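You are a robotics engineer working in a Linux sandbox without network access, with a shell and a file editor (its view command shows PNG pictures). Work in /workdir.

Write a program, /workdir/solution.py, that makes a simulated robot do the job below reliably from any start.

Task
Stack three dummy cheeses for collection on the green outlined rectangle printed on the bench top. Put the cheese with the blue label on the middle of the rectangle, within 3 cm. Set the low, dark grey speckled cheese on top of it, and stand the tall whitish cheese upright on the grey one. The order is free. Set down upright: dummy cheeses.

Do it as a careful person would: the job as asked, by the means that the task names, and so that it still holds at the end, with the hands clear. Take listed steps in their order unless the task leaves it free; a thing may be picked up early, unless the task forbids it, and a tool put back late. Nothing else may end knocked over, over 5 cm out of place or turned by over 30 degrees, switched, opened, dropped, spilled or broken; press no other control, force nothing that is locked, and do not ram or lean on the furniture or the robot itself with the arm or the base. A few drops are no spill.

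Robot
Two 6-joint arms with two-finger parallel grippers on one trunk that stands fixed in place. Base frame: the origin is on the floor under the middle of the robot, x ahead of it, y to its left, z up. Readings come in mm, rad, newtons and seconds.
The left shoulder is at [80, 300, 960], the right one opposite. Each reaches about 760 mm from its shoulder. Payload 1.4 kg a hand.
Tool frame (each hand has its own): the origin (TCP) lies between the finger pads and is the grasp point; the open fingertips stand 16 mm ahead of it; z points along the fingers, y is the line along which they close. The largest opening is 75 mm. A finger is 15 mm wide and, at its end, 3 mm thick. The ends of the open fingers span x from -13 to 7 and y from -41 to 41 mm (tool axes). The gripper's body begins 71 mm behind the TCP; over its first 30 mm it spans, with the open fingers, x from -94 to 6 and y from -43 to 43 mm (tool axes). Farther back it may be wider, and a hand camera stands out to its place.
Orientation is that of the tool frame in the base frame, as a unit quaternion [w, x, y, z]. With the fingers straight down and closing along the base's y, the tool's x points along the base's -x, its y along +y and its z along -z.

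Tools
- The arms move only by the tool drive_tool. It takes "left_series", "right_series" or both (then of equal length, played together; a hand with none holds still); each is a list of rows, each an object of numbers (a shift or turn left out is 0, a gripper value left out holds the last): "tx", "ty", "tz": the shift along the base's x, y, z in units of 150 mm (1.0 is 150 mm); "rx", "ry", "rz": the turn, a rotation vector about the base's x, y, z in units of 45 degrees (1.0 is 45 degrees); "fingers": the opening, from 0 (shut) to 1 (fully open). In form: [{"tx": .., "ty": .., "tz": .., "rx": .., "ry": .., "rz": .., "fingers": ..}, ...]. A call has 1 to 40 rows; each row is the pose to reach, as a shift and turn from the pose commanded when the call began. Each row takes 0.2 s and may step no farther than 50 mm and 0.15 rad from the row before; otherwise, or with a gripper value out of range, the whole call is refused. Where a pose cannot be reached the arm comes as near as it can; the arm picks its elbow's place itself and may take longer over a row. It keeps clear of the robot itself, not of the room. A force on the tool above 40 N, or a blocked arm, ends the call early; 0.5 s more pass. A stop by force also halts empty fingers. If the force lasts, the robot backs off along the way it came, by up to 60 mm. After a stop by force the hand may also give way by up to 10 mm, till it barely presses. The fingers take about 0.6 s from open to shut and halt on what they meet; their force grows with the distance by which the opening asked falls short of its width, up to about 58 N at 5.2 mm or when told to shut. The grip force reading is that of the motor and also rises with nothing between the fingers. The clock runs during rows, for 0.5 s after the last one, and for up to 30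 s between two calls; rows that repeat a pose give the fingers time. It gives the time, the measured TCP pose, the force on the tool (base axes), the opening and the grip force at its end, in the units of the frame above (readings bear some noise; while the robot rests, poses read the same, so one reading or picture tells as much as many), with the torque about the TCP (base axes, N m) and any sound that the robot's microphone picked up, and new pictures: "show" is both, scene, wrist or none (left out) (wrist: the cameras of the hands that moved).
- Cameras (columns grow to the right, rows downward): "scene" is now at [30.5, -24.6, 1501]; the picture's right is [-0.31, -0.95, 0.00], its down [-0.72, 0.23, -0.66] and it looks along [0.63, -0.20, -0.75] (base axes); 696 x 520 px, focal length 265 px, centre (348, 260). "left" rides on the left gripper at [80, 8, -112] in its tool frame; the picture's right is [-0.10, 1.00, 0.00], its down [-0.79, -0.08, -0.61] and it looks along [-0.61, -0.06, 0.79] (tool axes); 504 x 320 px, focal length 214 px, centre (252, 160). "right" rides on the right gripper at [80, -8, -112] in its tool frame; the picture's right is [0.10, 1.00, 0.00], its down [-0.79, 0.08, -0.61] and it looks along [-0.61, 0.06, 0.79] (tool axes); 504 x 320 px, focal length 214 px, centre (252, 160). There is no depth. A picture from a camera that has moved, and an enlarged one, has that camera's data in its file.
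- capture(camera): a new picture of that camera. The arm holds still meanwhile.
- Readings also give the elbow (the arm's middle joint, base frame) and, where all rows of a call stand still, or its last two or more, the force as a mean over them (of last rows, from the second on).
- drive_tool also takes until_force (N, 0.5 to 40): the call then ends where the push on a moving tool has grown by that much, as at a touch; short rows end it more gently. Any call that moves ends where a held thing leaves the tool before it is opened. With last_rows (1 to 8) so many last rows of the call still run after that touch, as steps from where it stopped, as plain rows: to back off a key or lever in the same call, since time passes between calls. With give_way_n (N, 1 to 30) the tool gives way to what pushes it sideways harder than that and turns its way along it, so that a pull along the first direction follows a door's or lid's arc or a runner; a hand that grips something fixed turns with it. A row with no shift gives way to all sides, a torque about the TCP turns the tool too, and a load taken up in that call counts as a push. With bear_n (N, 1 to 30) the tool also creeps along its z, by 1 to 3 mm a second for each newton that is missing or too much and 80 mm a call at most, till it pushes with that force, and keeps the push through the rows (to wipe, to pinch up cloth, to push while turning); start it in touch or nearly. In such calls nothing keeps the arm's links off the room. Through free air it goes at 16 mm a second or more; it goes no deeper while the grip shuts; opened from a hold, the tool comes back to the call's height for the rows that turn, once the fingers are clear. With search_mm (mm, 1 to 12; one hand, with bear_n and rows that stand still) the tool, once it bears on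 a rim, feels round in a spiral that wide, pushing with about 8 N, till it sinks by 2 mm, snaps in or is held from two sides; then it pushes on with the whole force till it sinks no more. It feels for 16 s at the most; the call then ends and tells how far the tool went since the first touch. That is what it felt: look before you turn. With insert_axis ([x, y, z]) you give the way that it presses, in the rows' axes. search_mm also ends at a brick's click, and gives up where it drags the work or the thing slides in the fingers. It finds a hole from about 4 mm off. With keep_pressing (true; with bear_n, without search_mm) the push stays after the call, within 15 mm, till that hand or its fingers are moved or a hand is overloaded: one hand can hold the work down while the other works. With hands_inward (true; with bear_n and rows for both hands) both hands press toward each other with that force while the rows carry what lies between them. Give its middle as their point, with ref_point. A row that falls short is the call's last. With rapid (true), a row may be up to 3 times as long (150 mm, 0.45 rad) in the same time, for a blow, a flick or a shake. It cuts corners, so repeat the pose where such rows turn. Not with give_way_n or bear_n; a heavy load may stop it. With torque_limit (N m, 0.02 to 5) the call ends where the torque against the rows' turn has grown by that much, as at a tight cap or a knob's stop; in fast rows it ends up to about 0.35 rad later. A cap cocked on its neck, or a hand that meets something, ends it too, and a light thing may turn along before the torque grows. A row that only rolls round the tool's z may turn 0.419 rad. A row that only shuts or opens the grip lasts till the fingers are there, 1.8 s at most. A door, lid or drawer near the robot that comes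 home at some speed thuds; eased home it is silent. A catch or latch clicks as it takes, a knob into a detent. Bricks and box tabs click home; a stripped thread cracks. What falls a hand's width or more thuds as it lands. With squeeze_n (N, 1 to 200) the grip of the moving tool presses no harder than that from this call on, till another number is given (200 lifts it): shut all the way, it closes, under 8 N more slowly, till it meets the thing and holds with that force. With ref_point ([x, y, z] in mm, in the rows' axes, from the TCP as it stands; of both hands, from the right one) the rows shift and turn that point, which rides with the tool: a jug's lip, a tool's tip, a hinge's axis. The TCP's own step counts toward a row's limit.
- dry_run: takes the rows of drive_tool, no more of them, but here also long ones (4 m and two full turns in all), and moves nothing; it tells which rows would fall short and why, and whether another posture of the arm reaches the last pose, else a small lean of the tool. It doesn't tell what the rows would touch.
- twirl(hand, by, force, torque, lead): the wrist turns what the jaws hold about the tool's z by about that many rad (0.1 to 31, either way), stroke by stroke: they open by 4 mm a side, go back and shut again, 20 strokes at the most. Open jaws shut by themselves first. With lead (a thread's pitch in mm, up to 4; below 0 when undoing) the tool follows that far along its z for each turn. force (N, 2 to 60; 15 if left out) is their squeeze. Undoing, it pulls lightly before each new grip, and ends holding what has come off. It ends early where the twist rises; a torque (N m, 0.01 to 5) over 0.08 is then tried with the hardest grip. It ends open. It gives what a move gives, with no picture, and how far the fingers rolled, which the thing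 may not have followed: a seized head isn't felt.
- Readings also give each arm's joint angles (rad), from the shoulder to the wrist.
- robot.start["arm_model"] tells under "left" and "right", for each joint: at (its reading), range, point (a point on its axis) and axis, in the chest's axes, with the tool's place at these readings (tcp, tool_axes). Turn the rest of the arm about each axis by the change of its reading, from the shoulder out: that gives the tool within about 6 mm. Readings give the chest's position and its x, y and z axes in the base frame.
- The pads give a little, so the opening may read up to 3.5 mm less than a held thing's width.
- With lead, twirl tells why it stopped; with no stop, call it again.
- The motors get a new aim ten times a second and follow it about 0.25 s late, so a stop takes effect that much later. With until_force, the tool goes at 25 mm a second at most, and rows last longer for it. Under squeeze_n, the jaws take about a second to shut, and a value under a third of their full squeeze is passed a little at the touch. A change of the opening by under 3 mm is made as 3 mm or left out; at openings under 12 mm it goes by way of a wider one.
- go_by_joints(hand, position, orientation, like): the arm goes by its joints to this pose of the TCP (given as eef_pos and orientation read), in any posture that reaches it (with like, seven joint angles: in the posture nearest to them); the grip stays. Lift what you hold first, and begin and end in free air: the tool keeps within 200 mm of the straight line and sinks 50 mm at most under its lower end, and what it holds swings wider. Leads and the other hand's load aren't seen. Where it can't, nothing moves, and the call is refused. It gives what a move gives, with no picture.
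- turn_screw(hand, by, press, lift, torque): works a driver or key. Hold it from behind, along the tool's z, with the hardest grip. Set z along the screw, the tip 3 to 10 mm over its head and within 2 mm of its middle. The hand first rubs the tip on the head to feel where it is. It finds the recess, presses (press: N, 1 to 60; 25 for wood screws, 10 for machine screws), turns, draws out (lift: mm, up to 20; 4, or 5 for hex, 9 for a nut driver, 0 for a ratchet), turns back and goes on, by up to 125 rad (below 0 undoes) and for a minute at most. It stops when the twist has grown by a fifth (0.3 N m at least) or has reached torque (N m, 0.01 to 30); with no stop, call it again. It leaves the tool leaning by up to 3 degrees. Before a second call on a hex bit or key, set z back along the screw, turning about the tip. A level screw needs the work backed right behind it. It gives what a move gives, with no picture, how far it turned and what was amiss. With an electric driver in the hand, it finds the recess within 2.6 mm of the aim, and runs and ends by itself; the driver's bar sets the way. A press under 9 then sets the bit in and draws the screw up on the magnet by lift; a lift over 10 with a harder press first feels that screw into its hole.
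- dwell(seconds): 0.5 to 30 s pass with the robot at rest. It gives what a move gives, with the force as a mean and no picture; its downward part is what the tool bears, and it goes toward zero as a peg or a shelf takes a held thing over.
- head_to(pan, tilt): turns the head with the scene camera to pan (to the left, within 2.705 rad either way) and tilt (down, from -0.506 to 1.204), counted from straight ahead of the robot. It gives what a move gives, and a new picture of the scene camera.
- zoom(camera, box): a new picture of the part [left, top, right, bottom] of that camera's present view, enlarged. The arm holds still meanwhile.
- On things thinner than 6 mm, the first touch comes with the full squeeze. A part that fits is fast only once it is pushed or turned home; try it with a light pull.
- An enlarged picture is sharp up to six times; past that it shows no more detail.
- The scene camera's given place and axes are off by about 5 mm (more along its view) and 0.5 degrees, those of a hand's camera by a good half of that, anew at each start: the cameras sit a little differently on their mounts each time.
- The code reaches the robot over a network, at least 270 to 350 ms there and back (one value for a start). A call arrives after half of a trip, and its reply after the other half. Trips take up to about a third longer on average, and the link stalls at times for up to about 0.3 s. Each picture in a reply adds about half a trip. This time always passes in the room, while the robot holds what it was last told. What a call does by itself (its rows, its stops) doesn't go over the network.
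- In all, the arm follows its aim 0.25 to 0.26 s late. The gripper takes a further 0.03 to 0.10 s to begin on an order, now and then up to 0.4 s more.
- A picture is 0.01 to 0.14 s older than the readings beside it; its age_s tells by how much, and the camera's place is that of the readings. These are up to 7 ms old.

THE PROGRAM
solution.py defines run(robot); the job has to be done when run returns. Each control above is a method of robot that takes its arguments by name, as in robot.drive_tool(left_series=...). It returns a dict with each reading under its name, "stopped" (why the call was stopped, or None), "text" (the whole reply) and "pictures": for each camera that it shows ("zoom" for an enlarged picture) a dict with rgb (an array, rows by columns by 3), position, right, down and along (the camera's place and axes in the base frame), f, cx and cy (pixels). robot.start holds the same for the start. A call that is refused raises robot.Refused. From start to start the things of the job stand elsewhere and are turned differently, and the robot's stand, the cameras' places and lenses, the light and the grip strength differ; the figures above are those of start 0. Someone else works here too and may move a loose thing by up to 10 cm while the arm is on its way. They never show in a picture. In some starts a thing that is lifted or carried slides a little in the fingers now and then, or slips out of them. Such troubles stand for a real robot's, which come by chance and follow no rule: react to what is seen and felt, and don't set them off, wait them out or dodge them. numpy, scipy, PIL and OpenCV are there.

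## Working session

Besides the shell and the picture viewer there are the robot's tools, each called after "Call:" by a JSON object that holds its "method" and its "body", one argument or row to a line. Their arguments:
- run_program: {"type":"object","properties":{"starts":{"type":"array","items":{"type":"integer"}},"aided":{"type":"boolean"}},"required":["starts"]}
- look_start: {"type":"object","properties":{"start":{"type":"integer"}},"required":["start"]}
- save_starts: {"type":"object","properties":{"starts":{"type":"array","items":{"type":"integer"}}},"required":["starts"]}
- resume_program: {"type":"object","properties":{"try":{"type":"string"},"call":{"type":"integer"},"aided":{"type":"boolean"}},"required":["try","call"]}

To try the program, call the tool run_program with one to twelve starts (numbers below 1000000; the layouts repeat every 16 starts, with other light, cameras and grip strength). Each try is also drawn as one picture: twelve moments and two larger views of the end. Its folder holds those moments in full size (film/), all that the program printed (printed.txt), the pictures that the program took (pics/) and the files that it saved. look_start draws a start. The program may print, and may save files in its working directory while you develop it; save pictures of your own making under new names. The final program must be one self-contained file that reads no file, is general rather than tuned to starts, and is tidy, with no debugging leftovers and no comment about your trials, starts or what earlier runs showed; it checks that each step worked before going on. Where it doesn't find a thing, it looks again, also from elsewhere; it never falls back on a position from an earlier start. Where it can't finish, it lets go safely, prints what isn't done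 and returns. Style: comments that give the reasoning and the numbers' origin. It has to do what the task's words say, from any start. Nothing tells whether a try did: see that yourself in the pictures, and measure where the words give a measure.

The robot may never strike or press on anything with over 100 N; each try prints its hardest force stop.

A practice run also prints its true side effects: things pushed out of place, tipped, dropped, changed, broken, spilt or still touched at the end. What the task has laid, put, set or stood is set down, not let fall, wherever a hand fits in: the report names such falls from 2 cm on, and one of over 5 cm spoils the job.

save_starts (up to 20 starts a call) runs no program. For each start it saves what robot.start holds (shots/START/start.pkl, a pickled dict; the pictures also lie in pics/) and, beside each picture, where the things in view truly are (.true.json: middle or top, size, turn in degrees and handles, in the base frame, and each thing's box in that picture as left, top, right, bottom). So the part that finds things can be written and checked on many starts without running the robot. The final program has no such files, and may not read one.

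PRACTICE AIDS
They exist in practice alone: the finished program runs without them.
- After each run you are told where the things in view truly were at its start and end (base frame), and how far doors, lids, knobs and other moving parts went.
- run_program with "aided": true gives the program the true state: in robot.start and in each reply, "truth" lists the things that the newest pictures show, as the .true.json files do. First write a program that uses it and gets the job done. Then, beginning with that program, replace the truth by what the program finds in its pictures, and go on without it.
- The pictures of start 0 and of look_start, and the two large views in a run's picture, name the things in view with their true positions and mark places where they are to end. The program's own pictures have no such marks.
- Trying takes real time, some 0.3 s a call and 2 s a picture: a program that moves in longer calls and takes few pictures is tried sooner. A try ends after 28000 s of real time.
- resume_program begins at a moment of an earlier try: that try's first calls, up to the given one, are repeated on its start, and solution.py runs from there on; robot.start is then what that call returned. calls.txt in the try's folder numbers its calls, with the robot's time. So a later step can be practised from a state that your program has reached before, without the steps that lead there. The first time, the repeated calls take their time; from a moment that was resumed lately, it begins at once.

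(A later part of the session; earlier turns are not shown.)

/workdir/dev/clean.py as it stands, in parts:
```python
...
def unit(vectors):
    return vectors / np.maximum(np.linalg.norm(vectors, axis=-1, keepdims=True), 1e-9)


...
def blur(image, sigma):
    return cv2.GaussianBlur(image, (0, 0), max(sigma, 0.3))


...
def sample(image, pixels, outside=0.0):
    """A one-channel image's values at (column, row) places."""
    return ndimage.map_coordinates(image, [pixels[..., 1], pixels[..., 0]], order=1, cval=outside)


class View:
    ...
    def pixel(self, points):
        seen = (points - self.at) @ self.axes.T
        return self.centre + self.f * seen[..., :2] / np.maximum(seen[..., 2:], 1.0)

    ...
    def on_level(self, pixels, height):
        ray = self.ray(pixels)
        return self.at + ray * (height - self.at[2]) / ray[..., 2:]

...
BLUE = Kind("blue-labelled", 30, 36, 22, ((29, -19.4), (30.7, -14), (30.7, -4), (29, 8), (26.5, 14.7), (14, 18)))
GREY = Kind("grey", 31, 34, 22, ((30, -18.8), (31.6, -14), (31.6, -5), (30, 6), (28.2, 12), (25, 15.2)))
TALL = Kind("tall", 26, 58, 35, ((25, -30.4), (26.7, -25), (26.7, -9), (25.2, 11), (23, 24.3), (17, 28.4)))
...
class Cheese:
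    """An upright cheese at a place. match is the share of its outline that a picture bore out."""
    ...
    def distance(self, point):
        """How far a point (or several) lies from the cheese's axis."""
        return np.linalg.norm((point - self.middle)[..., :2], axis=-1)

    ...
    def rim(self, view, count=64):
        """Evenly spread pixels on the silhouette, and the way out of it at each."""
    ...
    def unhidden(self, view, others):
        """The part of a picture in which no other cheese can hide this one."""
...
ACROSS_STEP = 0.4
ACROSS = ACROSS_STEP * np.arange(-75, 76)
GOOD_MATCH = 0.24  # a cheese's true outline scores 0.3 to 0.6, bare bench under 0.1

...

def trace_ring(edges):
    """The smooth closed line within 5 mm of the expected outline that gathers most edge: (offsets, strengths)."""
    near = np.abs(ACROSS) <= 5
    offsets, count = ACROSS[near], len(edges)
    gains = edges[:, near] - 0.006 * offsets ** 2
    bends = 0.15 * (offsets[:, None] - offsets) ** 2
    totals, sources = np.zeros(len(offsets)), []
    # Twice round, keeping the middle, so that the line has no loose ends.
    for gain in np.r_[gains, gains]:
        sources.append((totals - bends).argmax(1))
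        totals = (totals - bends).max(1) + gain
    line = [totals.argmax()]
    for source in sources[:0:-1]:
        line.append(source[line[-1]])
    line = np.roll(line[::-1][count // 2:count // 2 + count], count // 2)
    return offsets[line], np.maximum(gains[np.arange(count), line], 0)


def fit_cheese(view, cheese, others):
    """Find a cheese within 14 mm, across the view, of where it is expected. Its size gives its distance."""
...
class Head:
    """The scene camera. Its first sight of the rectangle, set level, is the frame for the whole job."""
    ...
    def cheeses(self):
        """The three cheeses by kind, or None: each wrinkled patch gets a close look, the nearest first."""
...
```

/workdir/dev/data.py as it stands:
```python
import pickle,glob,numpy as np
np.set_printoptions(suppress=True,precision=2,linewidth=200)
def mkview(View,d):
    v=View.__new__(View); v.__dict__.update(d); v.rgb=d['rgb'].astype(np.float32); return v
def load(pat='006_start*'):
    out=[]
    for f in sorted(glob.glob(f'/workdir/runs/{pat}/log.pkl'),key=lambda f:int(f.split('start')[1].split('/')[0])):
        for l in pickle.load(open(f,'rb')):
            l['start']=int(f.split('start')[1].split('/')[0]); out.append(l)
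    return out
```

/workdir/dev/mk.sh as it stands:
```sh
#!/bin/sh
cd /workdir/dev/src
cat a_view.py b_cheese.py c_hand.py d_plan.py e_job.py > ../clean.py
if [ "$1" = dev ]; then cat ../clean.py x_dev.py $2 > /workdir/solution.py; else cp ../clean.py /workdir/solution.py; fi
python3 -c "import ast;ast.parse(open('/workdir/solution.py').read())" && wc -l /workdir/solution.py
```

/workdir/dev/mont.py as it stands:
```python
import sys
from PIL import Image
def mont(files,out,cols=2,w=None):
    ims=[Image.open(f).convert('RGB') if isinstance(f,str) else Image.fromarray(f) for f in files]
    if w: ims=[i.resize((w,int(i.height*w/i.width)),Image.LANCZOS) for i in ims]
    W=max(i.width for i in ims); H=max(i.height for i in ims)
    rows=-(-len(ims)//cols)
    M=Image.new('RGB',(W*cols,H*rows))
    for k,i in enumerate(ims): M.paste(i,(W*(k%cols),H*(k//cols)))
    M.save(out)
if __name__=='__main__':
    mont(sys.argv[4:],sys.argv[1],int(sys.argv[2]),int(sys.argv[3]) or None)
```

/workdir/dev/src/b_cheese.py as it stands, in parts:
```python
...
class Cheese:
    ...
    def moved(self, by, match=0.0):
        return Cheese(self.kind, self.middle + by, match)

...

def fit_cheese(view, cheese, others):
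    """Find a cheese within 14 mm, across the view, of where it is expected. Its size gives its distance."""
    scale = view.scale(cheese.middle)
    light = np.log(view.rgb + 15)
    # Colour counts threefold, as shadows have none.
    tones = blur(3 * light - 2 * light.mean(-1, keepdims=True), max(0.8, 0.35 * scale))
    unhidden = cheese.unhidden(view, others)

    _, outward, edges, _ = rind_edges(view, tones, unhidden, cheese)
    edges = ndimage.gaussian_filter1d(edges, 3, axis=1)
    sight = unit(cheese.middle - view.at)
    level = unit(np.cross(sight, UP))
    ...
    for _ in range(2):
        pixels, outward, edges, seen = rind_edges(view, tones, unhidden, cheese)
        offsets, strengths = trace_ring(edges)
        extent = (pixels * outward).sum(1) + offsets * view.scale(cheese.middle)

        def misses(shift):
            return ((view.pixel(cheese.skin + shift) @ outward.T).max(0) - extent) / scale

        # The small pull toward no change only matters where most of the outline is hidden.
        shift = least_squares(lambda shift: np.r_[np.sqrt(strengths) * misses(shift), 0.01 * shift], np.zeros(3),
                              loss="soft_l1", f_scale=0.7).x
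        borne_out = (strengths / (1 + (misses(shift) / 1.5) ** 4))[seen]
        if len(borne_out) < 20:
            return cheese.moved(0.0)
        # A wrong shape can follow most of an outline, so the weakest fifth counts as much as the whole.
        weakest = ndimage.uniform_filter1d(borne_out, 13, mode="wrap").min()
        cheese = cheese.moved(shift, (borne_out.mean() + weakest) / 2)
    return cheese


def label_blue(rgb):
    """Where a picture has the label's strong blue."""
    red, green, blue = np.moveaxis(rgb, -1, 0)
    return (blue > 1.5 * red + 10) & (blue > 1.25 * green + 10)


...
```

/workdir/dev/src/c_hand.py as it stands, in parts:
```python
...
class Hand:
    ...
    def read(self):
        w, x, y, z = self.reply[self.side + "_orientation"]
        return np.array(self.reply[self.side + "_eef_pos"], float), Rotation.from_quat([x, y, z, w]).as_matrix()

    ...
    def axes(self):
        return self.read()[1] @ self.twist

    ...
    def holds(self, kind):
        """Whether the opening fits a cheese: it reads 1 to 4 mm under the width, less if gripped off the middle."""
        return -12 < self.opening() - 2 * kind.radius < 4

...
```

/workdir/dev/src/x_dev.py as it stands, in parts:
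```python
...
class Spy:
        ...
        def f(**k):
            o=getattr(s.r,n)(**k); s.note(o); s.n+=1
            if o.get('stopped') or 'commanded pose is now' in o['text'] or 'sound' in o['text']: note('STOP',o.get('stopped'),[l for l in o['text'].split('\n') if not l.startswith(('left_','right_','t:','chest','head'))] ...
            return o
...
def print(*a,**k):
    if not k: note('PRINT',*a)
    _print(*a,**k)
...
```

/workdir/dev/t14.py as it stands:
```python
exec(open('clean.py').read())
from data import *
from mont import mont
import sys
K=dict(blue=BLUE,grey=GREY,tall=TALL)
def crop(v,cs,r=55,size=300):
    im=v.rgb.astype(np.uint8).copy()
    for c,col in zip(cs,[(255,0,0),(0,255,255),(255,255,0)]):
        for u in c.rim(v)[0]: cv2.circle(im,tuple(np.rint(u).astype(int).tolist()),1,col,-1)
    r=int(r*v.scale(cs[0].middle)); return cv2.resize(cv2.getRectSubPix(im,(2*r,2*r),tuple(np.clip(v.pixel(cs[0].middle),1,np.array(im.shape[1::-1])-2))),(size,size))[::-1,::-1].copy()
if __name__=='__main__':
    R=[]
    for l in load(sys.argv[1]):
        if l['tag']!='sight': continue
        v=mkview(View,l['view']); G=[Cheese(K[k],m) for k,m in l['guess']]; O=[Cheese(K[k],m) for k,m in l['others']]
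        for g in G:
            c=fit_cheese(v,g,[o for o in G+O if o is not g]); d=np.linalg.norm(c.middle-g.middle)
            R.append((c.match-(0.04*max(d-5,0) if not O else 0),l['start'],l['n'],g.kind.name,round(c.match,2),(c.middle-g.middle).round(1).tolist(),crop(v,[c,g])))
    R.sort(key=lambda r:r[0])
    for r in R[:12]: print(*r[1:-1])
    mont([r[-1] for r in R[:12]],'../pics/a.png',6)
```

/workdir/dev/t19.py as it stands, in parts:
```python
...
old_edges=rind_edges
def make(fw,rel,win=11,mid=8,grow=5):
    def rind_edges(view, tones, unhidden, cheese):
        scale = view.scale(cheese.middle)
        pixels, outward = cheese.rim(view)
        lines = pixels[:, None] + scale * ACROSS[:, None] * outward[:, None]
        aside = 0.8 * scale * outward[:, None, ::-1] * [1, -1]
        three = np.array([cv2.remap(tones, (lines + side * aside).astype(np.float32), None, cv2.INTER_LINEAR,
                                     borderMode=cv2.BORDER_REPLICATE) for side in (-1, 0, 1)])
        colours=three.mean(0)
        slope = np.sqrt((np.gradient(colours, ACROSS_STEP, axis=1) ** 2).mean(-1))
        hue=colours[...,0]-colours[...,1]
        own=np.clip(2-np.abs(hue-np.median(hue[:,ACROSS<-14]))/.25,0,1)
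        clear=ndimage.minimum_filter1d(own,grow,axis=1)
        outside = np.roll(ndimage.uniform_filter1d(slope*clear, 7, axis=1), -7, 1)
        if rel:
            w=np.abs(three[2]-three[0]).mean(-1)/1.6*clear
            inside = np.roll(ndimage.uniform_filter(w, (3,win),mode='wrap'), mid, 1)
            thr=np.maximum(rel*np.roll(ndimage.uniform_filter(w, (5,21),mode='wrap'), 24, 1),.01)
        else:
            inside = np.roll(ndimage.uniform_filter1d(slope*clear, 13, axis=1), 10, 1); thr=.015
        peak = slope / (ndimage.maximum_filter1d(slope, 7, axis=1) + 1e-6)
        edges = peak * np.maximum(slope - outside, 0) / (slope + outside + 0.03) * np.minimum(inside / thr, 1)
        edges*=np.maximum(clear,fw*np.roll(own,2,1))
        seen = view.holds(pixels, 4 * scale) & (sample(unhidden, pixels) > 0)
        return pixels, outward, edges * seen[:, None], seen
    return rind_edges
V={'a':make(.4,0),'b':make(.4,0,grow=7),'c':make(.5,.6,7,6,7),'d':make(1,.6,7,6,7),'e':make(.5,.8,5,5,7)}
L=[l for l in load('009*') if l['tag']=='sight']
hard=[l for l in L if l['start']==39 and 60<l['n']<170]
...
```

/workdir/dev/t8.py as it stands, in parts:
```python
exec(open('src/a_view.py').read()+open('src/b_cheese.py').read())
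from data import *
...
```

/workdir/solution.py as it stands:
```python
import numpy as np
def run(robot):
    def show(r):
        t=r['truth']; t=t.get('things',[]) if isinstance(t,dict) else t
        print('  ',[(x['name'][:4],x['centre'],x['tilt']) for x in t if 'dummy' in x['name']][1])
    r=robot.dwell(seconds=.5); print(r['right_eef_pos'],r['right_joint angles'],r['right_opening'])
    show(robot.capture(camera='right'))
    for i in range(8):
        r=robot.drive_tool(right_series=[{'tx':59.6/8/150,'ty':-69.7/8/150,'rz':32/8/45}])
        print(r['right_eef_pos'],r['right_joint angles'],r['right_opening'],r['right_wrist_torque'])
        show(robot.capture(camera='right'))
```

```bash
cd /workdir/dev; python3 - <<'E'
s=open('t19.py').read()
a=s.index('def make'); b=s.index('L=[l for')
s=s[:a]+'''def make(o,i,g,rel=.6):
    def rind_edges(view, tones, unhidden, cheese):
        scale = view.scale(cheese.middle)
        pixels, outward = cheese.rim(view)
        lines = pixels[:, None] + scale * ACROSS[:, None] * outward[:, None]
        aside = 0.8 * scale * outward[:, None, ::-1] * [1, -1]
        three = np.array([cv2.remap(tones, (lines + side * aside).astype(np.float32), None, cv2.INTER_LINEAR,
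                                     borderMode=cv2.BORDER_REPLICATE) for side in (-1, 0, 1)])
        colours=three.mean(0)
        slope = np.sqrt((np.gradient(colours, ACROSS_STEP, axis=1) ** 2).mean(-1))
        hue=colours[...,0]-colours[...,1]
        own=np.clip(2-np.abs(hue-np.median(hue[:,ACROSS<-14]))/.25,0,1)
        clear=ndimage.minimum_filter1d(own,7,axis=1)
        outside = np.roll(ndimage.uniform_filter1d(slope*clear**o, 7, axis=1), -7, 1)
        w=np.abs(three[2]-three[0]).mean(-1)/1.6*clear**i
        inside = np.roll(ndimage.uniform_filter(w, (3,7),mode='wrap'), 6, 1)
        thr=np.maximum(rel*np.roll(ndimage.uniform_filter(w, (5,21),mode='wrap'), 24, 1),.01)
        peak = slope / (ndimage.maximum_filter1d(slope, 7, axis=1) + 1e-6)
        edges = peak * np.maximum(slope - outside, 0) / (slope + outside + 0.03) * np.minimum(inside / thr, 1)
        edges*=np.roll(own,2,1)**g
        seen = view.holds(pixels, 4 * scale) & (sample(unhidden, pixels) > 0)
        return pixels, outward, edges * seen[:, None], seen
    return rind_edges
V={'all':make(1,1,1),'none':make(0,0,0),'o':make(1,0,0),'oi':make(1,1,0),'og':make(1,0,1)}
'''+s[b:]
s=s.replace('L[::5]','L[1::3]')
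open('t19.py','w').write(s)
E
time python3 t19.py; cat t9.py | head -50
```

```text
all good [0.23 0.37 0.41 0.48] bad [0.19 0.28 0.32 0.38] lost [(22, 28)]
    [0.51 0.56 0.55 0.41 0.43 0.49 0.47 0.42] [0.   0.26 0.21 0.26 0.25 0.24 0.18 0.  ]
none good [0.24 0.31 0.34 0.44] bad [0.23 0.31 0.35 0.43] lost [(39, 61), (39, 64), (39, 64)]
    [0.24 0.34 0.49 0.32 0.31 0.41 0.44 0.37] [0.35 0.43 0.31 0.3  0.28 0.26 0.33 0.  ]
o good [0.38 0.4  0.42 0.51] bad [0.25 0.34 0.39 0.48] lost []
    [0.51 0.59 0.56 0.41 0.43 0.56 0.53 0.43] [0.37 0.48 0.25 0.34 0.32 0.3  0.25 0.  ]
oi good [0.31 0.38 0.42 0.49] bad [0.22 0.31 0.34 0.37] lost [(20, 28)]
    [0.51 0.55 0.56 0.41 0.43 0.51 0.52 0.42] [0.   0.23 0.24 0.33 0.31 0.27 0.19 0.  ]
og good [0.35 0.39 0.41 0.5 ] bad [0.19 0.3  0.33 0.41] lost []
    [0.51 0.55 0.55 0.41 0.43 0.51 0.48 0.42] [0.   0.25 0.25 0.22 0.27 0.28 0.3  0.  ]
from t8 import *
for it in range(3):
  for k in K:
    D=[]
    for l in L:
        if l['tag'] not in('group','pre','near','lift','over','after') or l['start']==0: continue
        v=mkview(View,l['view']); C={q:Cheese(K[q],l['true'][q]) for q in K}
        under=l['tag'] in('over','after') and k!=l['kind'] and C[k].distance(C[l['kind']].middle)<25 and -5<C[l['kind']].base-C[k].top<30
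        if not(l['tag']=='group' or k==l['kind'] or under) or l['tilt'][k]>4 or not v.holds(v.pixel(C[k].middle)): continue
        O=[C[q] for q in K if q!=k]; c=fit_cheese(v,C[k],O); sc=v.scale(c.middle)
        light=np.log(v.rgb+15); tones=blur(3*light-2*light.mean(-1,keepdims=True),max(.8,.35*sc))
        p,n,E,seen=rind_edges(v,tones,c.unhidden(v,O),c); o,w=trace_ring(E); v.rgb=None
        D.append((v,C[k].middle,c.middle,n,(p*n).sum(1)+o*sc,w,l['tag']=='group'))
    s0=np.array(K[k].side,float)
    def side(y): return s0+np.c_[y[:6],np.linspace(y[6],y[7],6)]
    def f(y):
        P=barrel(side(y)); t=[.7*y, np.diff(y[:6],2)*1.5]
        for v,tr,c,n,h,w,head in D:
            c=tr if head else v.at+unit(c-v.at)*np.linalg.norm(tr-v.at)
            r=np.sqrt(w)*((v.pixel(c+P)@n.T).max(0)-h)/v.scale(c); A=np.sqrt(w)[:,None]*n
            t.append(r-(.5 if head else 1)*A@np.linalg.lstsq(A,r,rcond=None)[0])
        return np.concatenate(t)
    r=least_squares(f,np.zeros(8),loss='soft_l1'); K[k]=K[k]._replace(side=tuple(map(tuple,side(r.x).round(1).tolist())))
    if it==2: print(k,K[k].side,r.fun.std().round(2))
real	1m4.968s
user	1m56.926s
sys	0m8.395s
```

```bash
cd /workdir/dev; python3 - <<'E'
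s=open('src/b_cheese.py').read()
a=s.index('GOOD_MATCH ='); b=s.index('def trace_ring')
s=s[:a]+'''GOOD_MATCH = 0.24  # a cheese's true outline scores 0.35 to 0.6, bare bench under 0.15


def band_mean(values, start, end, lines=1):
    """For each place on those lines, the mean of some values from start to end mm farther out, over so many lines."""
    size = (lines, round((end - start) / ACROSS_STEP) + 1)
    return np.roll(ndimage.uniform_filter(values, size, mode="wrap"), -round((start + end) / 2 / ACROSS_STEP), 1)


def rind_edges(view, tones, unhidden, cheese):
    """How much each place across an outline looks like the rind's end: an edge, wrinkled inside, plain outside.

    That holds in any light, whereas a cheese may look darker or paler than the bench.
    """
    scale = view.scale(cheese.middle)
    pixels, outward = cheese.rim(view)
    lines = pixels[:, None] + scale * ACROSS[:, None] * outward[:, None]
    aside = 0.8 * scale * outward[:, None, ::-1] * [1, -1]
    strips = [cv2.remap(tones, (lines + side * aside).astype(np.float32), None, cv2.INTER_LINEAR,
                        borderMode=cv2.BORDER_REPLICATE) for side in (-1, 0, 1)]
    colours = np.mean(strips, 0)
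    slope = np.sqrt((np.gradient(colours, ACROSS_STEP, axis=1) ** 2).mean(-1))
    # Red less green varies by under 0.25 on a rind; the green lines and the trays are off by over 0.5.
    hue = colours[..., 0] - colours[..., 1]
    rind_hued = np.clip(2 - np.abs(hue - np.median(hue[:, ACROSS < -14])) / 0.25, 0, 1)
    outside = band_mean(slope * ndimage.minimum_filter1d(rind_hued, 7, axis=1), 1.6, 4.0)
    # Wrinkles are measured along the outline, where edges add nothing, and against those farther in.
    # Grain changes the light by about 1 % a millimetre, wrinkles and true edges by over 3 %.
    wrinkles = np.abs(strips[2] - strips[0]).mean(-1) / 1.6
    inside = band_mean(wrinkles, -3.6, -1.2, 3) / np.maximum(0.6 * band_mean(wrinkles, -13.6, -5.6, 5), 0.01)
    peak = slope / (ndimage.maximum_filter1d(slope, 7, axis=1) + 1e-6)
    edges = peak * np.maximum(slope - outside, 0) / (slope + outside + 0.03)
    edges *= np.minimum(inside, 1) * band_mean(rind_hued, -0.8, -0.8)
    seen = view.holds(pixels, 4 * scale) & (sample(unhidden, pixels) > 0)
    return pixels, outward, edges * seen[:, None], seen


'''+s[b:]
open('src/b_cheese.py','w').write(s)
E
cp clean.py clean_old.py; ./mk.sh dev
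cat > t21.py <<'E'
# replay the logged surveys
import sys
exec(open(sys.argv[1]).read())
from data import *
from multiprocessing import Pool
K=dict(blue=BLUE,grey=GREY,tall=TALL)
def one(f):
    L=[l for l in pickle.load(open(f,'rb')) if l['tag']=='head' and l['true']]
    S=[]
    for l in L:
        if S and l['n']==S[-1][-1]['n']+1: S[-1].append(l)
        else: S.append([l])
    out=[]
    for s in S:
        h=Head(None); h.mark_axes,h.mark=s[0]['mark']; V=[mkview(View,l['view']) for l in s]
        h.overview=lambda:V[0]; it=iter(V[1:]); h.look=lambda p:next(it)
        try: c=h.cheeses()
        except StopIteration: c=None
        if not c: print('FAIL',f,s[0]['n']); continue
        for k in K: out.append((c[K[k]].match,np.linalg.norm(c[K[k]].middle-s[-1]['true'][k]),f.split('/')[-2],s[0]['n'],k))
    return out
R=sum(Pool(2).map(one,sorted(glob.glob(f'/workdir/runs/{sys.argv[2]}/log.pkl'))),[])
print(len(R),'match',np.percentile([r[0] for r in R],[0,1,5,50]),'err',np.nanpercentile([r[1] for r in R],[50,95,99,100]))
print([(round(float(r[0]),2),*r[2:]) for r in sorted(R)[:6]])
print([(round(float(r[1]),1),*r[2:]) for r in sorted(R,key=lambda r:-r[1])[:4]])
E
time python3 t21.py clean_old.py '00[89]*'; python3 t21.py clean.py '00[89]*'
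```

```text
1159 /workdir/solution.py
387 match [0.28 0.36 0.4  0.5 ] err [0.74 1.56 2.23 2.94]
[(0.28, '009_start39', 56, 'grey'), (0.32, '009_start4', 125, 'blue'), (0.35, '009_start26', 127, 'blue'), (0.36, '009_start26', 78, 'blue'), (0.36, '009_start17', 330, 'blue'), (0.37, '008_start25', 20, 'grey')]
[(2.9, '009_start26', 127, 'grey'), (2.6, '009_start16', 111, 'grey'), (2.5, '008_start8', 137, 'grey'), (2.4, '009_start4', 125, 'tall')]
Still running in the background as job /tmp/bash_jobs.1000/f4cc948ed575 (pid 3623).
real	5m14.705s
user	9m29.:00s
sys	0m22.319s
```

```bash
cd /workdir/dev; cat > t22.py <<'E'
# shifts of cheeses that the hand did not move
import glob,re,numpy as np,sys
np.set_printoptions(suppress=True,precision=0)
for f in sorted(glob.glob('../runs/'+sys.argv[1]+'/notes.txt')):
    prev=None; mv=None; mark=None
    for l in open(f):
        if ' MOVE ' in l:
            mv=l.split()[2]; last=mv; pick=np.array(re.search(r'\[(.*?)\]',l).group(1).split(),float); mark=pick-prev[mv]
        if 'PRINT' in l and 'not where' in l: mv=None; why=l.split('because')[1].strip()
        if 'SURVEY' in l:
            cur={k:np.array(v.split(),float) for k,v in re.findall(r'(blue|grey|tall) \[(.*?)\]',l)}
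            if prev:
                any_=False
                for k in cur:
                    d=cur[k]-prev[k]
                    if k!=mv and np.linalg.norm(d)>8:
                        p=mark+cur[k]; any_=True
                        print(f.split('/')[2],l.split()[0],k,'target',last,'rel',prev[k][:2],'by',d[:2],round(np.linalg.norm(d)),'to',p[:2],'feet',round(np.hypot(p[0]-60,p[1]+300)),round(np.hypot(p[0]-60,p[1]-300)))
                if mv is None and not any_: print(f.split('/')[2],l.split()[0],'FALSE ALARM',why)
            prev=cur
E
python3 t22.py '00[789]*'; ls ../runs | cut -c1-3 | uniq -c
```

```text
008_start25 49 grey target blue rel [-87. 138.] by [27. 46.] 54 to [500.  16.] feet 542 524
008_start29 33 blue target blue rel [ -4. 131.] by [-73. -45.] 86 to [494. -84.] feet 485 580
008_start6 31 blue target blue rel [-54.  55.] by [ 33. -88.] 94 to [ 545. -208.] feet 493 702
009_start17 33 blue target blue rel [-40.  90.] by [-17. -77.] 79 to [ 565. -101.] feet 543 645
009_start21 63 grey target grey rel [-86. 144.] by [ 14. -95.] 96 to [493. -22.] feet 515 539
009_start39 59 grey target grey rel [-84. 148.] by [ 40. -77.] 87 to [580. -43.] feet 581 623
009_start39 94 blue target grey rel [4. 3.] by [ 18. -25.] 31 to [ 646. -135.] feet 609 730
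009_start39 94 grey target grey rel [-44.  70.] by [15. -4.] 16 to [596. -47.] feet 593 638
009_start4 35 blue target blue rel [ 13. 179.] by [ -4. -79.] 79 to [569.  32.] feet 608 576
      1 002
      4 003
      1 004
      2 005
     12 006
      2 007
     12 008
     12 009
      1 010
      1 011
      1 012
      1 013
```

```bash
tail -n +5 /tmp/bash_jobs.1000/f4cc948ed575/stdout
```

```text
FAIL /workdir/runs/008_start14/log.pkl 132
384 match [0.26 0.26 0.34 0.47] err [0.73 1.6  2.16 2.9 ]
[(0.26, '009_start17', 215, 'blue'), (0.26, '009_start17', 242, 'blue'), (0.26, '009_start17', 330, 'blue'), (0.26, '009_start17', 108, 'blue'), (0.26, '009_start17', 160, 'blue'), (0.26, '009_start17', 135, 'blue')]
[(2.9, '009_start26', 127, 'grey'), (2.6, '008_start8', 137, 'grey'), (2.5, '009_start16', 111, 'grey'), (2.2, '008_start25', 112, 'tall')]
```

```bash
cd /workdir/dev; cat > t23.py <<'E'
exec(open('t14.py').read().split("if __name__")[0])
ims=[]
for arg in sys.argv[1:]:
  run,n,k=arg.split(':')
  for l in pickle.load(open(f'../runs/{run}/log.pkl','rb')):
    if l['n']!=int(n): continue
    v=mkview(View,l['view']); C={q:Cheese(K[q],l['true'][q]) for q in K}
    for q in K:
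        O=[c for c in C.values() if c is not C[q]]; A=[c for c in O if c.distance(C[q].middle)<25 and c.base>C[q].base]
        print(run,q,round(fit_cheese(v,C[q],O).match,2),round(fit_cheese(v,C[q],A).match,2),fit_cheese(v,C[q],A).middle-C[q].middle)
        if q!=k: continue
        f=fit_cheese(v,C[q],A)
        light=np.log(v.rgb+15); tones=blur(3*light-2*light.mean(-1,keepdims=True),max(.8,.35*v.scale(f.middle)))
        px,out,e,seen=rind_edges(v,tones,f.unhidden(v,A),f)
        off,st=trace_ring(e)
        t=v.rgb.astype(np.uint8).copy()
        for p,o,u,s in zip(px,out,off,st): cv2.circle(t,tuple(np.rint(p+o*u*v.scale(f.middle)).astype(int).tolist()),int(1+3*s),(255,0,0),-1)
        r=int(75*v.scale(f.middle)); ims.append(cv2.resize(cv2.getRectSubPix(t,(2*r,2*r),tuple(v.pixel(f.middle))),(400,400)))
mont(ims,'../pics/a.png',3)
E
python3 t23.py 008_start14:133:blue 009_start17:216:blue 008_start14:133:grey
```

```text
008_start14 blue 0.32 0.32 [-12.46   5.95  21.66]
008_start14 grey 0.51 0.51 [ 2.31 -0.52 -0.54]
008_start14 tall 0.54 0.54 [ 5.53 -2.7  -5.98]
009_start17 blue 0.29 0.26 [ 9.85 -2.04 -9.04]
009_start17 grey 0.5 0.5 [ 0.97  0.27 -1.06]
009_start17 tall 0.0 0.0 [-5.99  2.07 -5.73]
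008_start14 blue 0.32 0.32 [-12.46   5.95  21.66]
008_start14 grey 0.51 0.51 [ 2.31 -0.52 -0.54]
008_start14 tall 0.54 0.54 [ 5.53 -2.7  -5.98]
```

View /workdir/pics/a.png

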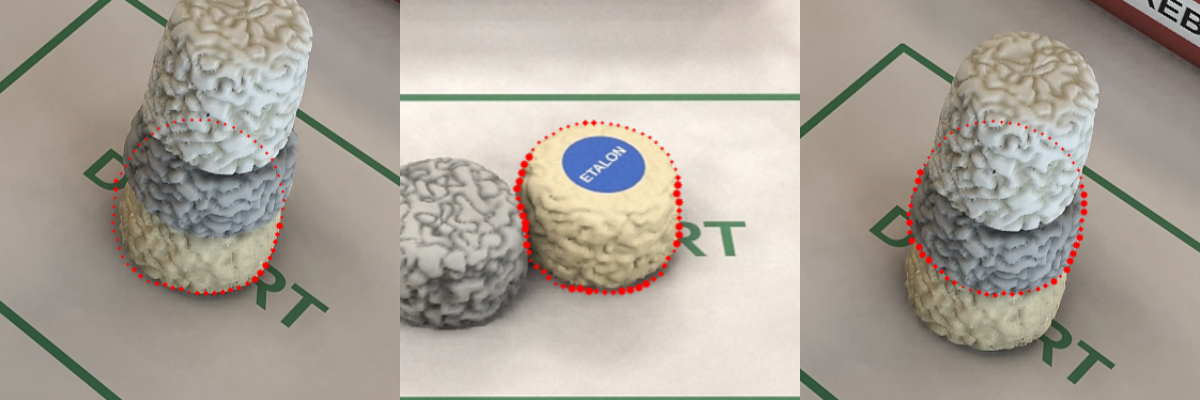

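```bash
cd /workdir/dev; cat > t24.py <<'E'
# source variants on logged head and wrist pictures
exec(open('t14.py').read().split("if __name__")[0])
from multiprocessing import Pool
import os
cv2.setNumThreads(1)
SRC=open('src/b_cheese.py').read(); SRC=SRC[SRC.index('def band_mean'):SRC.index('def label_blue')]
exec(open('variants.py').read())
if not os.path.exists('set.pkl'):
    A=[]
    for pat in ('008*','009*'):
        L=load(pat); S=[l for l in L if l['tag']=='sight']
        A+=[l for l in S if l['start']==39 and 60<l['n']<170]+S[::6]+[l for l in L if l['tag']=='head' and l['true'] and l['view']['f']>800]
    pickle.dump(A,open('set.pkl','wb'))
L=pickle.load(open('set.pkl','rb'))
def one(i):
    l=L[i]; v=mkview(View,l['view']); rng=np.random.default_rng(i)
    C={q:Cheese(K[q],l['true'][q]) for q in K}; out=[]
    if l['tag']=='sight':
        G=[Cheese(K[k],m) for k,m in l['guess']]; O=[Cheese(K[k],m) for k,m in l['others']]
        T=C[l['guess'][0][0]]
        if np.linalg.norm(T.middle-G[0].middle)>30: return []
        s=unit(T.middle-v.at)
        F=[fit_cheese(v,T.moved(d*s+a),G[1:]+O) for d in (0,-18) for a in np.array([(0,0),(7,7),(-7,-7)])@v.axes[:2]]
        F=[(q.match,abs((q.middle-T.middle)@s)) for q in F]
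        return [('w',max([m for m,d in F if d<9],default=0),max([m for m,d in F if d>=10.5],default=0),l['start'],l['n'])]
    for q,c in C.items():
        if not v.holds(v.pixel(c.skin)).all(): continue
        A=[o for o in C.values() if o.distance(c.middle)<25 and o.base>c.base]
        f=fit_cheese(v,c.moved(np.r_[rng.normal(0,3,2),0]),A)
        out.append(('l' if A else 't',f.match,abs(f.middle[2]-c.middle[2]),l['start'],l['n']))
    p=v.on_level(rng.uniform(.25,.75,2)*v.rgb.shape[1::-1],l['mark'][1][2]+17)
    if all(np.linalg.norm(np.cross(unit(p-v.at),c.middle-v.at))>40 for c in C.values()):
        out.append(('b',fit_cheese(v,Cheese(GREY,p),[]).match,0,l['start'],l['n']))
    return out
for n,reps in V.items():
    s=SRC
    for a,b in reps:
        assert a in s,a
        s=s.replace(a,b)
    exec(s)
    with Pool(2) as P: R=sum(P.map(one,range(len(L))),[])
    g=lambda t,i:np.array([r[i] for r in R if r[0]==t])
    print(n,'| wrist',np.percentile(g('w',1),[0,3,50]),'bad',np.percentile(g('w',2),[90,100]),'margin',np.percentile(g('w',1)-g('w',2),[0,3]),'| top',np.percentile(g('t',1),[0,3,50]),'dz',np.percentile(g('t',2),[97,100]).round(),'| low',np.percentile(g('l',1),[0,3,50]),'dz',np.percentile(g('l',2),[97,100]).round(),'| bare',np.percentile(g('b',1),[90,100]),flush=True)
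E
cat > variants.py <<'E'
F=lambda x:('5), 0.01)',f'5), {x})'); Rr=lambda x:('0.6 * band',f'{x} * band'); H=('band_mean(wrinkles, -13.6','band_mean(wrinkles * rind_hued, -13.6')
W=('wrinkles, -3.6, -1.2, 3','wrinkles, -4.4, -1.2, 3')
V={'now':[],'f6':[F(.006)],'f6h':[F(.006),H],'f6hr4':[F(.006),H,Rr(.4)],'f4hr3':[F(.004),H,Rr(.3)],'f6r3':[F(.006),Rr(.3)]}
E
export OMP_NUM_THREADS=1 OPENBLAS_NUM_THREADS=1; time python3 t24.py
```

```text
now | wrist [0.35 0.37 0.51] bad [0.26 0.3 ] margin [0.1  0.16] | top [0.18 0.25 0.44] dz [10. 13.] | low [0.16 0.19 0.45] dz [21. 38.] | bare [0.13 0.22]
f6 | wrist [0.35 0.37 0.51] bad [0.26 0.3 ] margin [0.1  0.16] | top [0.18 0.25 0.44] dz [10. 13.] | low [0.16 0.19 0.45] dz [21. 38.] | bare [0.14 0.23]
f6h | wrist [0.34 0.37 0.51] bad [0.26 0.43] margin [0.07 0.16] | top [0.2  0.28 0.45] dz [10. 14.] | low [0.16 0.2  0.45] dz [21. 65.] | bare [0.14 0.23]
f6hr4 | wrist [0.34 0.41 0.54] bad [0.28 0.47] margin [0.07 0.14] | top [0.23 0.29 0.48] dz [ 9. 14.] | low [0.18 0.21 0.48] dz [19. 40.] | bare [0.14 0.24]
f4hr3 | wrist [0.34 0.42 0.55] bad [0.3  0.36] margin [0.05 0.16] | top [0.23 0.29 0.49] dz [ 9. 14.] | low [0.19 0.22 0.49] dz [18. 25.] | bare [0.15 0.24]
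f6r3 | wrist [0.35 0.42 0.55] bad [0.28 0.35] margin [0.09 0.17] | top [0.23 0.28 0.48] dz [ 9. 13.] | low [0.19 0.22 0.49] dz [18. 38.] | bare [0.14 0.24]
real	2m5.311s
user	3m39.435s
sys	0m21.200s
```

```bash
cd /workdir/dev; python3 - <<'E'
s=open('src/b_cheese.py').read()
s=s.replace('''def fit_cheese(view, cheese, others):
    """Find a cheese within 14 mm, across the view, of where it is expected. Its size gives its distance."""
    scale = view.scale(cheese.middle)
''','''def fit_cheese(view, cheese, others, height_known=False):
    """Find a cheese within 14 mm, across the view, of where it is expected. Size or height gives its distance."""
    scale, height = view.scale(cheese.middle), cheese.middle[2]
''')
s=s.replace('''        # The small pull toward no change only matters where most of the outline is hidden.
        shift = least_squares(lambda shift: np.r_[np.sqrt(strengths) * misses(shift), 0.01 * shift], np.zeros(3),
                              loss="soft_l1", f_scale=0.7).x
''','''        def errors(shift):
            # The small pull toward no change only matters where most of the outline is hidden.
            return np.r_[np.sqrt(strengths) * misses(shift), 0.01 * shift,
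                         height_known * (cheese.middle[2] + shift[2] - height)]

        shift = least_squares(errors, np.zeros(3), loss="soft_l1", f_scale=0.7).x
''')
s=s.replace('0.6 * band_mean(wrinkles, -13.6, -5.6, 5), 0.01)','0.4 * band_mean(wrinkles, -13.6, -5.6, 5), 0.006)')
open('src/b_cheese.py','w').write(s)
s=open('t24.py').read()
s=s.replace("rng.normal(0,3,2),0]),A)","rng.normal(0,3,2),0]),A,True)").replace("abs(f.middle[2]-c.middle[2])","np.linalg.norm(v.on_level(v.pixel(f.middle),c.middle[2])-c.middle)").replace("Cheese(GREY,p),[])","Cheese(GREY,p),[],True)")
s+="    print([r[3:] for r in sorted(r for r in R if r[0]=='l')[:6]],[r[3:] for r in sorted(r for r in R if r[0]=='t')[:6]])\n"
open('t24.py','w').write(s)
E
./mk.sh dev; echo "V={'now':[]}" > variants.py; export OMP_NUM_THREADS=1 OPENBLAS_NUM_THREADS=1; time python3 t24.py
```

```text
1162 /workdir/solution.py
now | wrist [0.36 0.41 0.55] bad [0.27 0.34] margin [0.1  0.16] | top [0.21 0.26 0.46] dz [2. 2.] | low [0.15 0.21 0.48] dz [3. 5.] | bare [0.13 0.21]
[(4, 125), (4, 91), (4, 180), (4, 108), (4, 82), (4, 145)] [(2, 20), (19, 45), (39, 20), (39, 20), (39, 44), (39, 44)]
real	0m23.095s
user	0m41.136s
sys	0m3.426s
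```

```bash
cd /workdir/dev; sed -i 's/f=fit_cheese(v,C\[q\],A)/f=fit_cheese(v,C[q],A,True); print(run,n,f.match,f.middle-C[q].middle)/; /print(run,q,round/d' t23.py; python3 t23.py 009_start4:125:blue 009_start4:91:blue 008_start4:82:blue 008_start2:20:blue 008_start19:45:blue 009_start39:20:blue 009_start39:20:tall 009_start39:44:tall
```

```text
009_start4 125 0.14645291265894403 [-0.75  2.42  0.2 ]
009_start4 91 0.14052498990153403 [-0.96  2.39  0.2 ]
008_start4 82 0.1796192105437288 [-0.77  1.46  0.1 ]
008_start2 20 0.21240260109263795 [ 1.15  0.59 -0.09]
008_start19 45 0.21075273255433813 [ 0.45 -0.17 -0.04]
009_start39 20 0.2223510784049571 [ 0.41  0.18 -0.09]
009_start39 20 0.23541392442514575 [0.26 0.86 0.16]
009_start39 44 0.22419388808698387 [0.27 0.98 0.02]
```

View /workdir/pics/a.png

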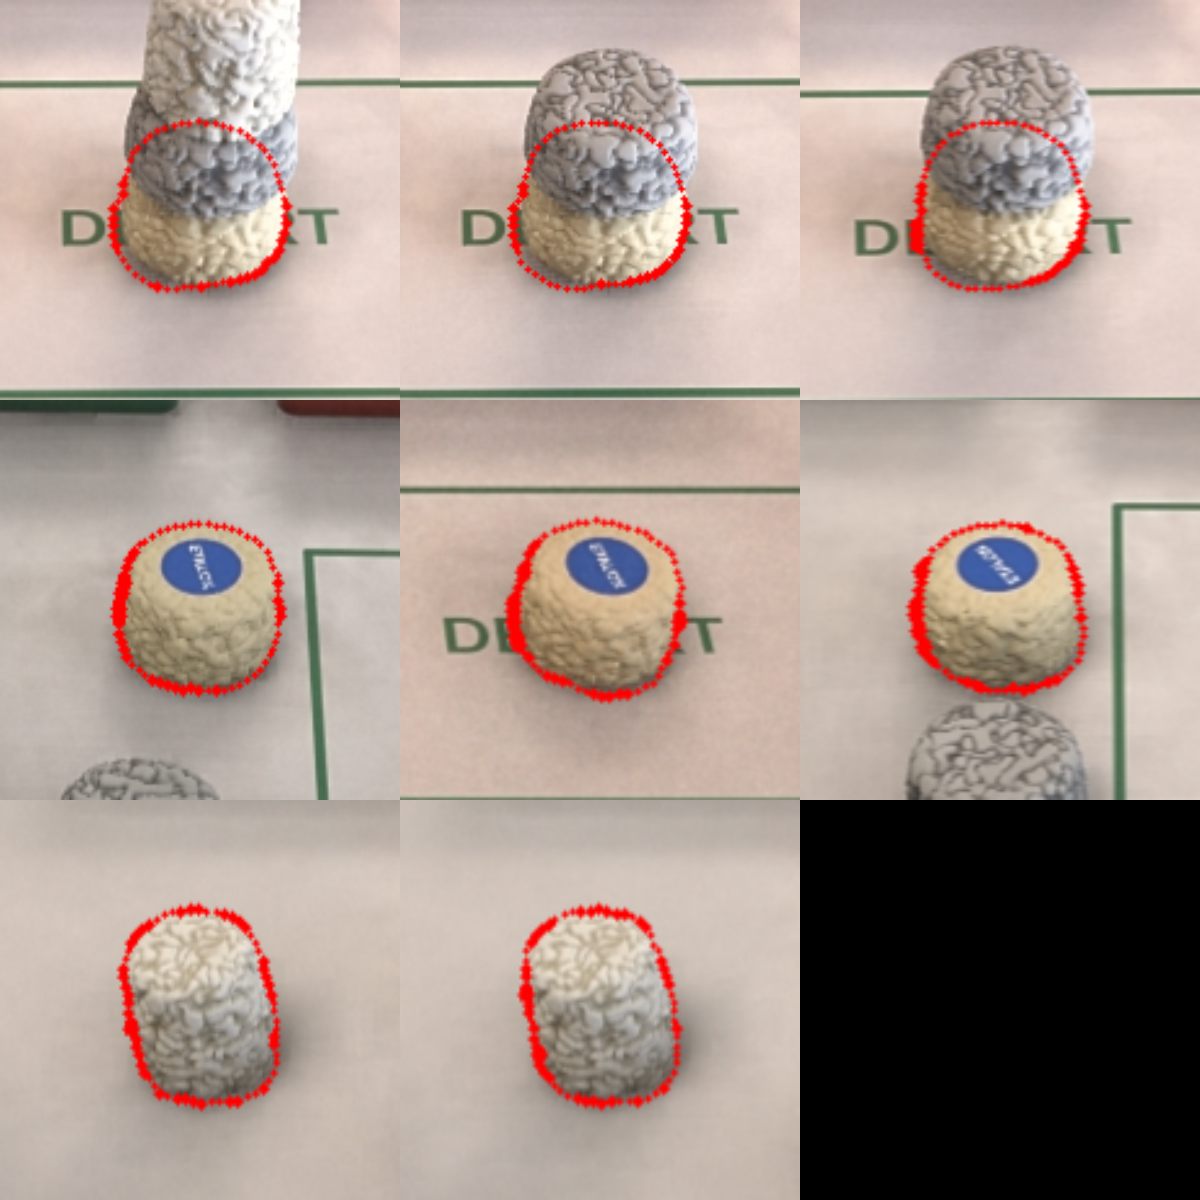

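```bash
cd /workdir/dev; rm set.pkl; sed -i "s/\[l for l in L if l\['tag'\]=='head' and l\['true'\] and l\['view'\]\['f'\]>800\]/[l for p,l in zip(L,L[1:]) if l['tag']==p['tag']=='head' and l['true'] and p['n']==l['n']-1]/" t24.py
cat > variants.py <<'E'
V={'now':[],'free':[('height_known * (','0 * (')],'r6':[('0.4 * band','0.6 * band')],'r3':[('0.4 * band','0.3 * band')]}
E
export OMP_NUM_THREADS=1 OPENBLAS_NUM_THREADS=1; time python3 t24.py
```

```text
now | wrist [0.36 0.41 0.55] bad [0.27 0.34] margin [0.1  0.16] | top [0.27 0.35 0.48] dz [2. 2.] | low [0.29 0.4  0.53] dz [3. 3.] | bare [0.12 0.19]
[(14, 133), (14, 103), (30, 105), (22, 120), (26, 79), (26, 99)] [(17, 331), (17, 357), (17, 81), (17, 109), (17, 386), (17, 243)]
free | wrist [0.36 0.41 0.55] bad [0.27 0.34] margin [0.1  0.16] | top [0.3  0.36 0.49] dz [2. 2.] | low [0.33 0.4  0.54] dz [3. 3.] | bare [0.14 0.24]
[(14, 133), (14, 103), (30, 105), (5, 143), (26, 79), (4, 181)] [(17, 331), (17, 243), (17, 136), (17, 188), (17, 216), (17, 386)]
r6 | wrist [0.35 0.37 0.51] bad [0.26 0.3 ] margin [0.1  0.16] | top [0.25 0.29 0.45] dz [2. 2.] | low [0.27 0.38 0.5 ] dz [3. 3.] | bare [0.12 0.21]
[(14, 133), (14, 103), (30, 105), (20, 125), (27, 140), (26, 79)] [(17, 243), (17, 216), (17, 331), (17, 136), (17, 302), (17, 81)]
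r3 | wrist [0.35 0.42 0.55] bad [0.28 0.35] margin [0.09 0.17] | top [0.27 0.37 0.49] dz [2. 2.] | low [0.3  0.41 0.54] dz [3. 3.] | bare [0.13 0.18]
[(14, 133), (14, 103), (30, 105), (22, 120), (26, 79), (26, 99)] [(17, 136), (17, 357), (17, 81), (17, 109), (17, 331), (17, 386)]
real	1m17.613s
user	2m13.116s
sys	0m11.367s
```

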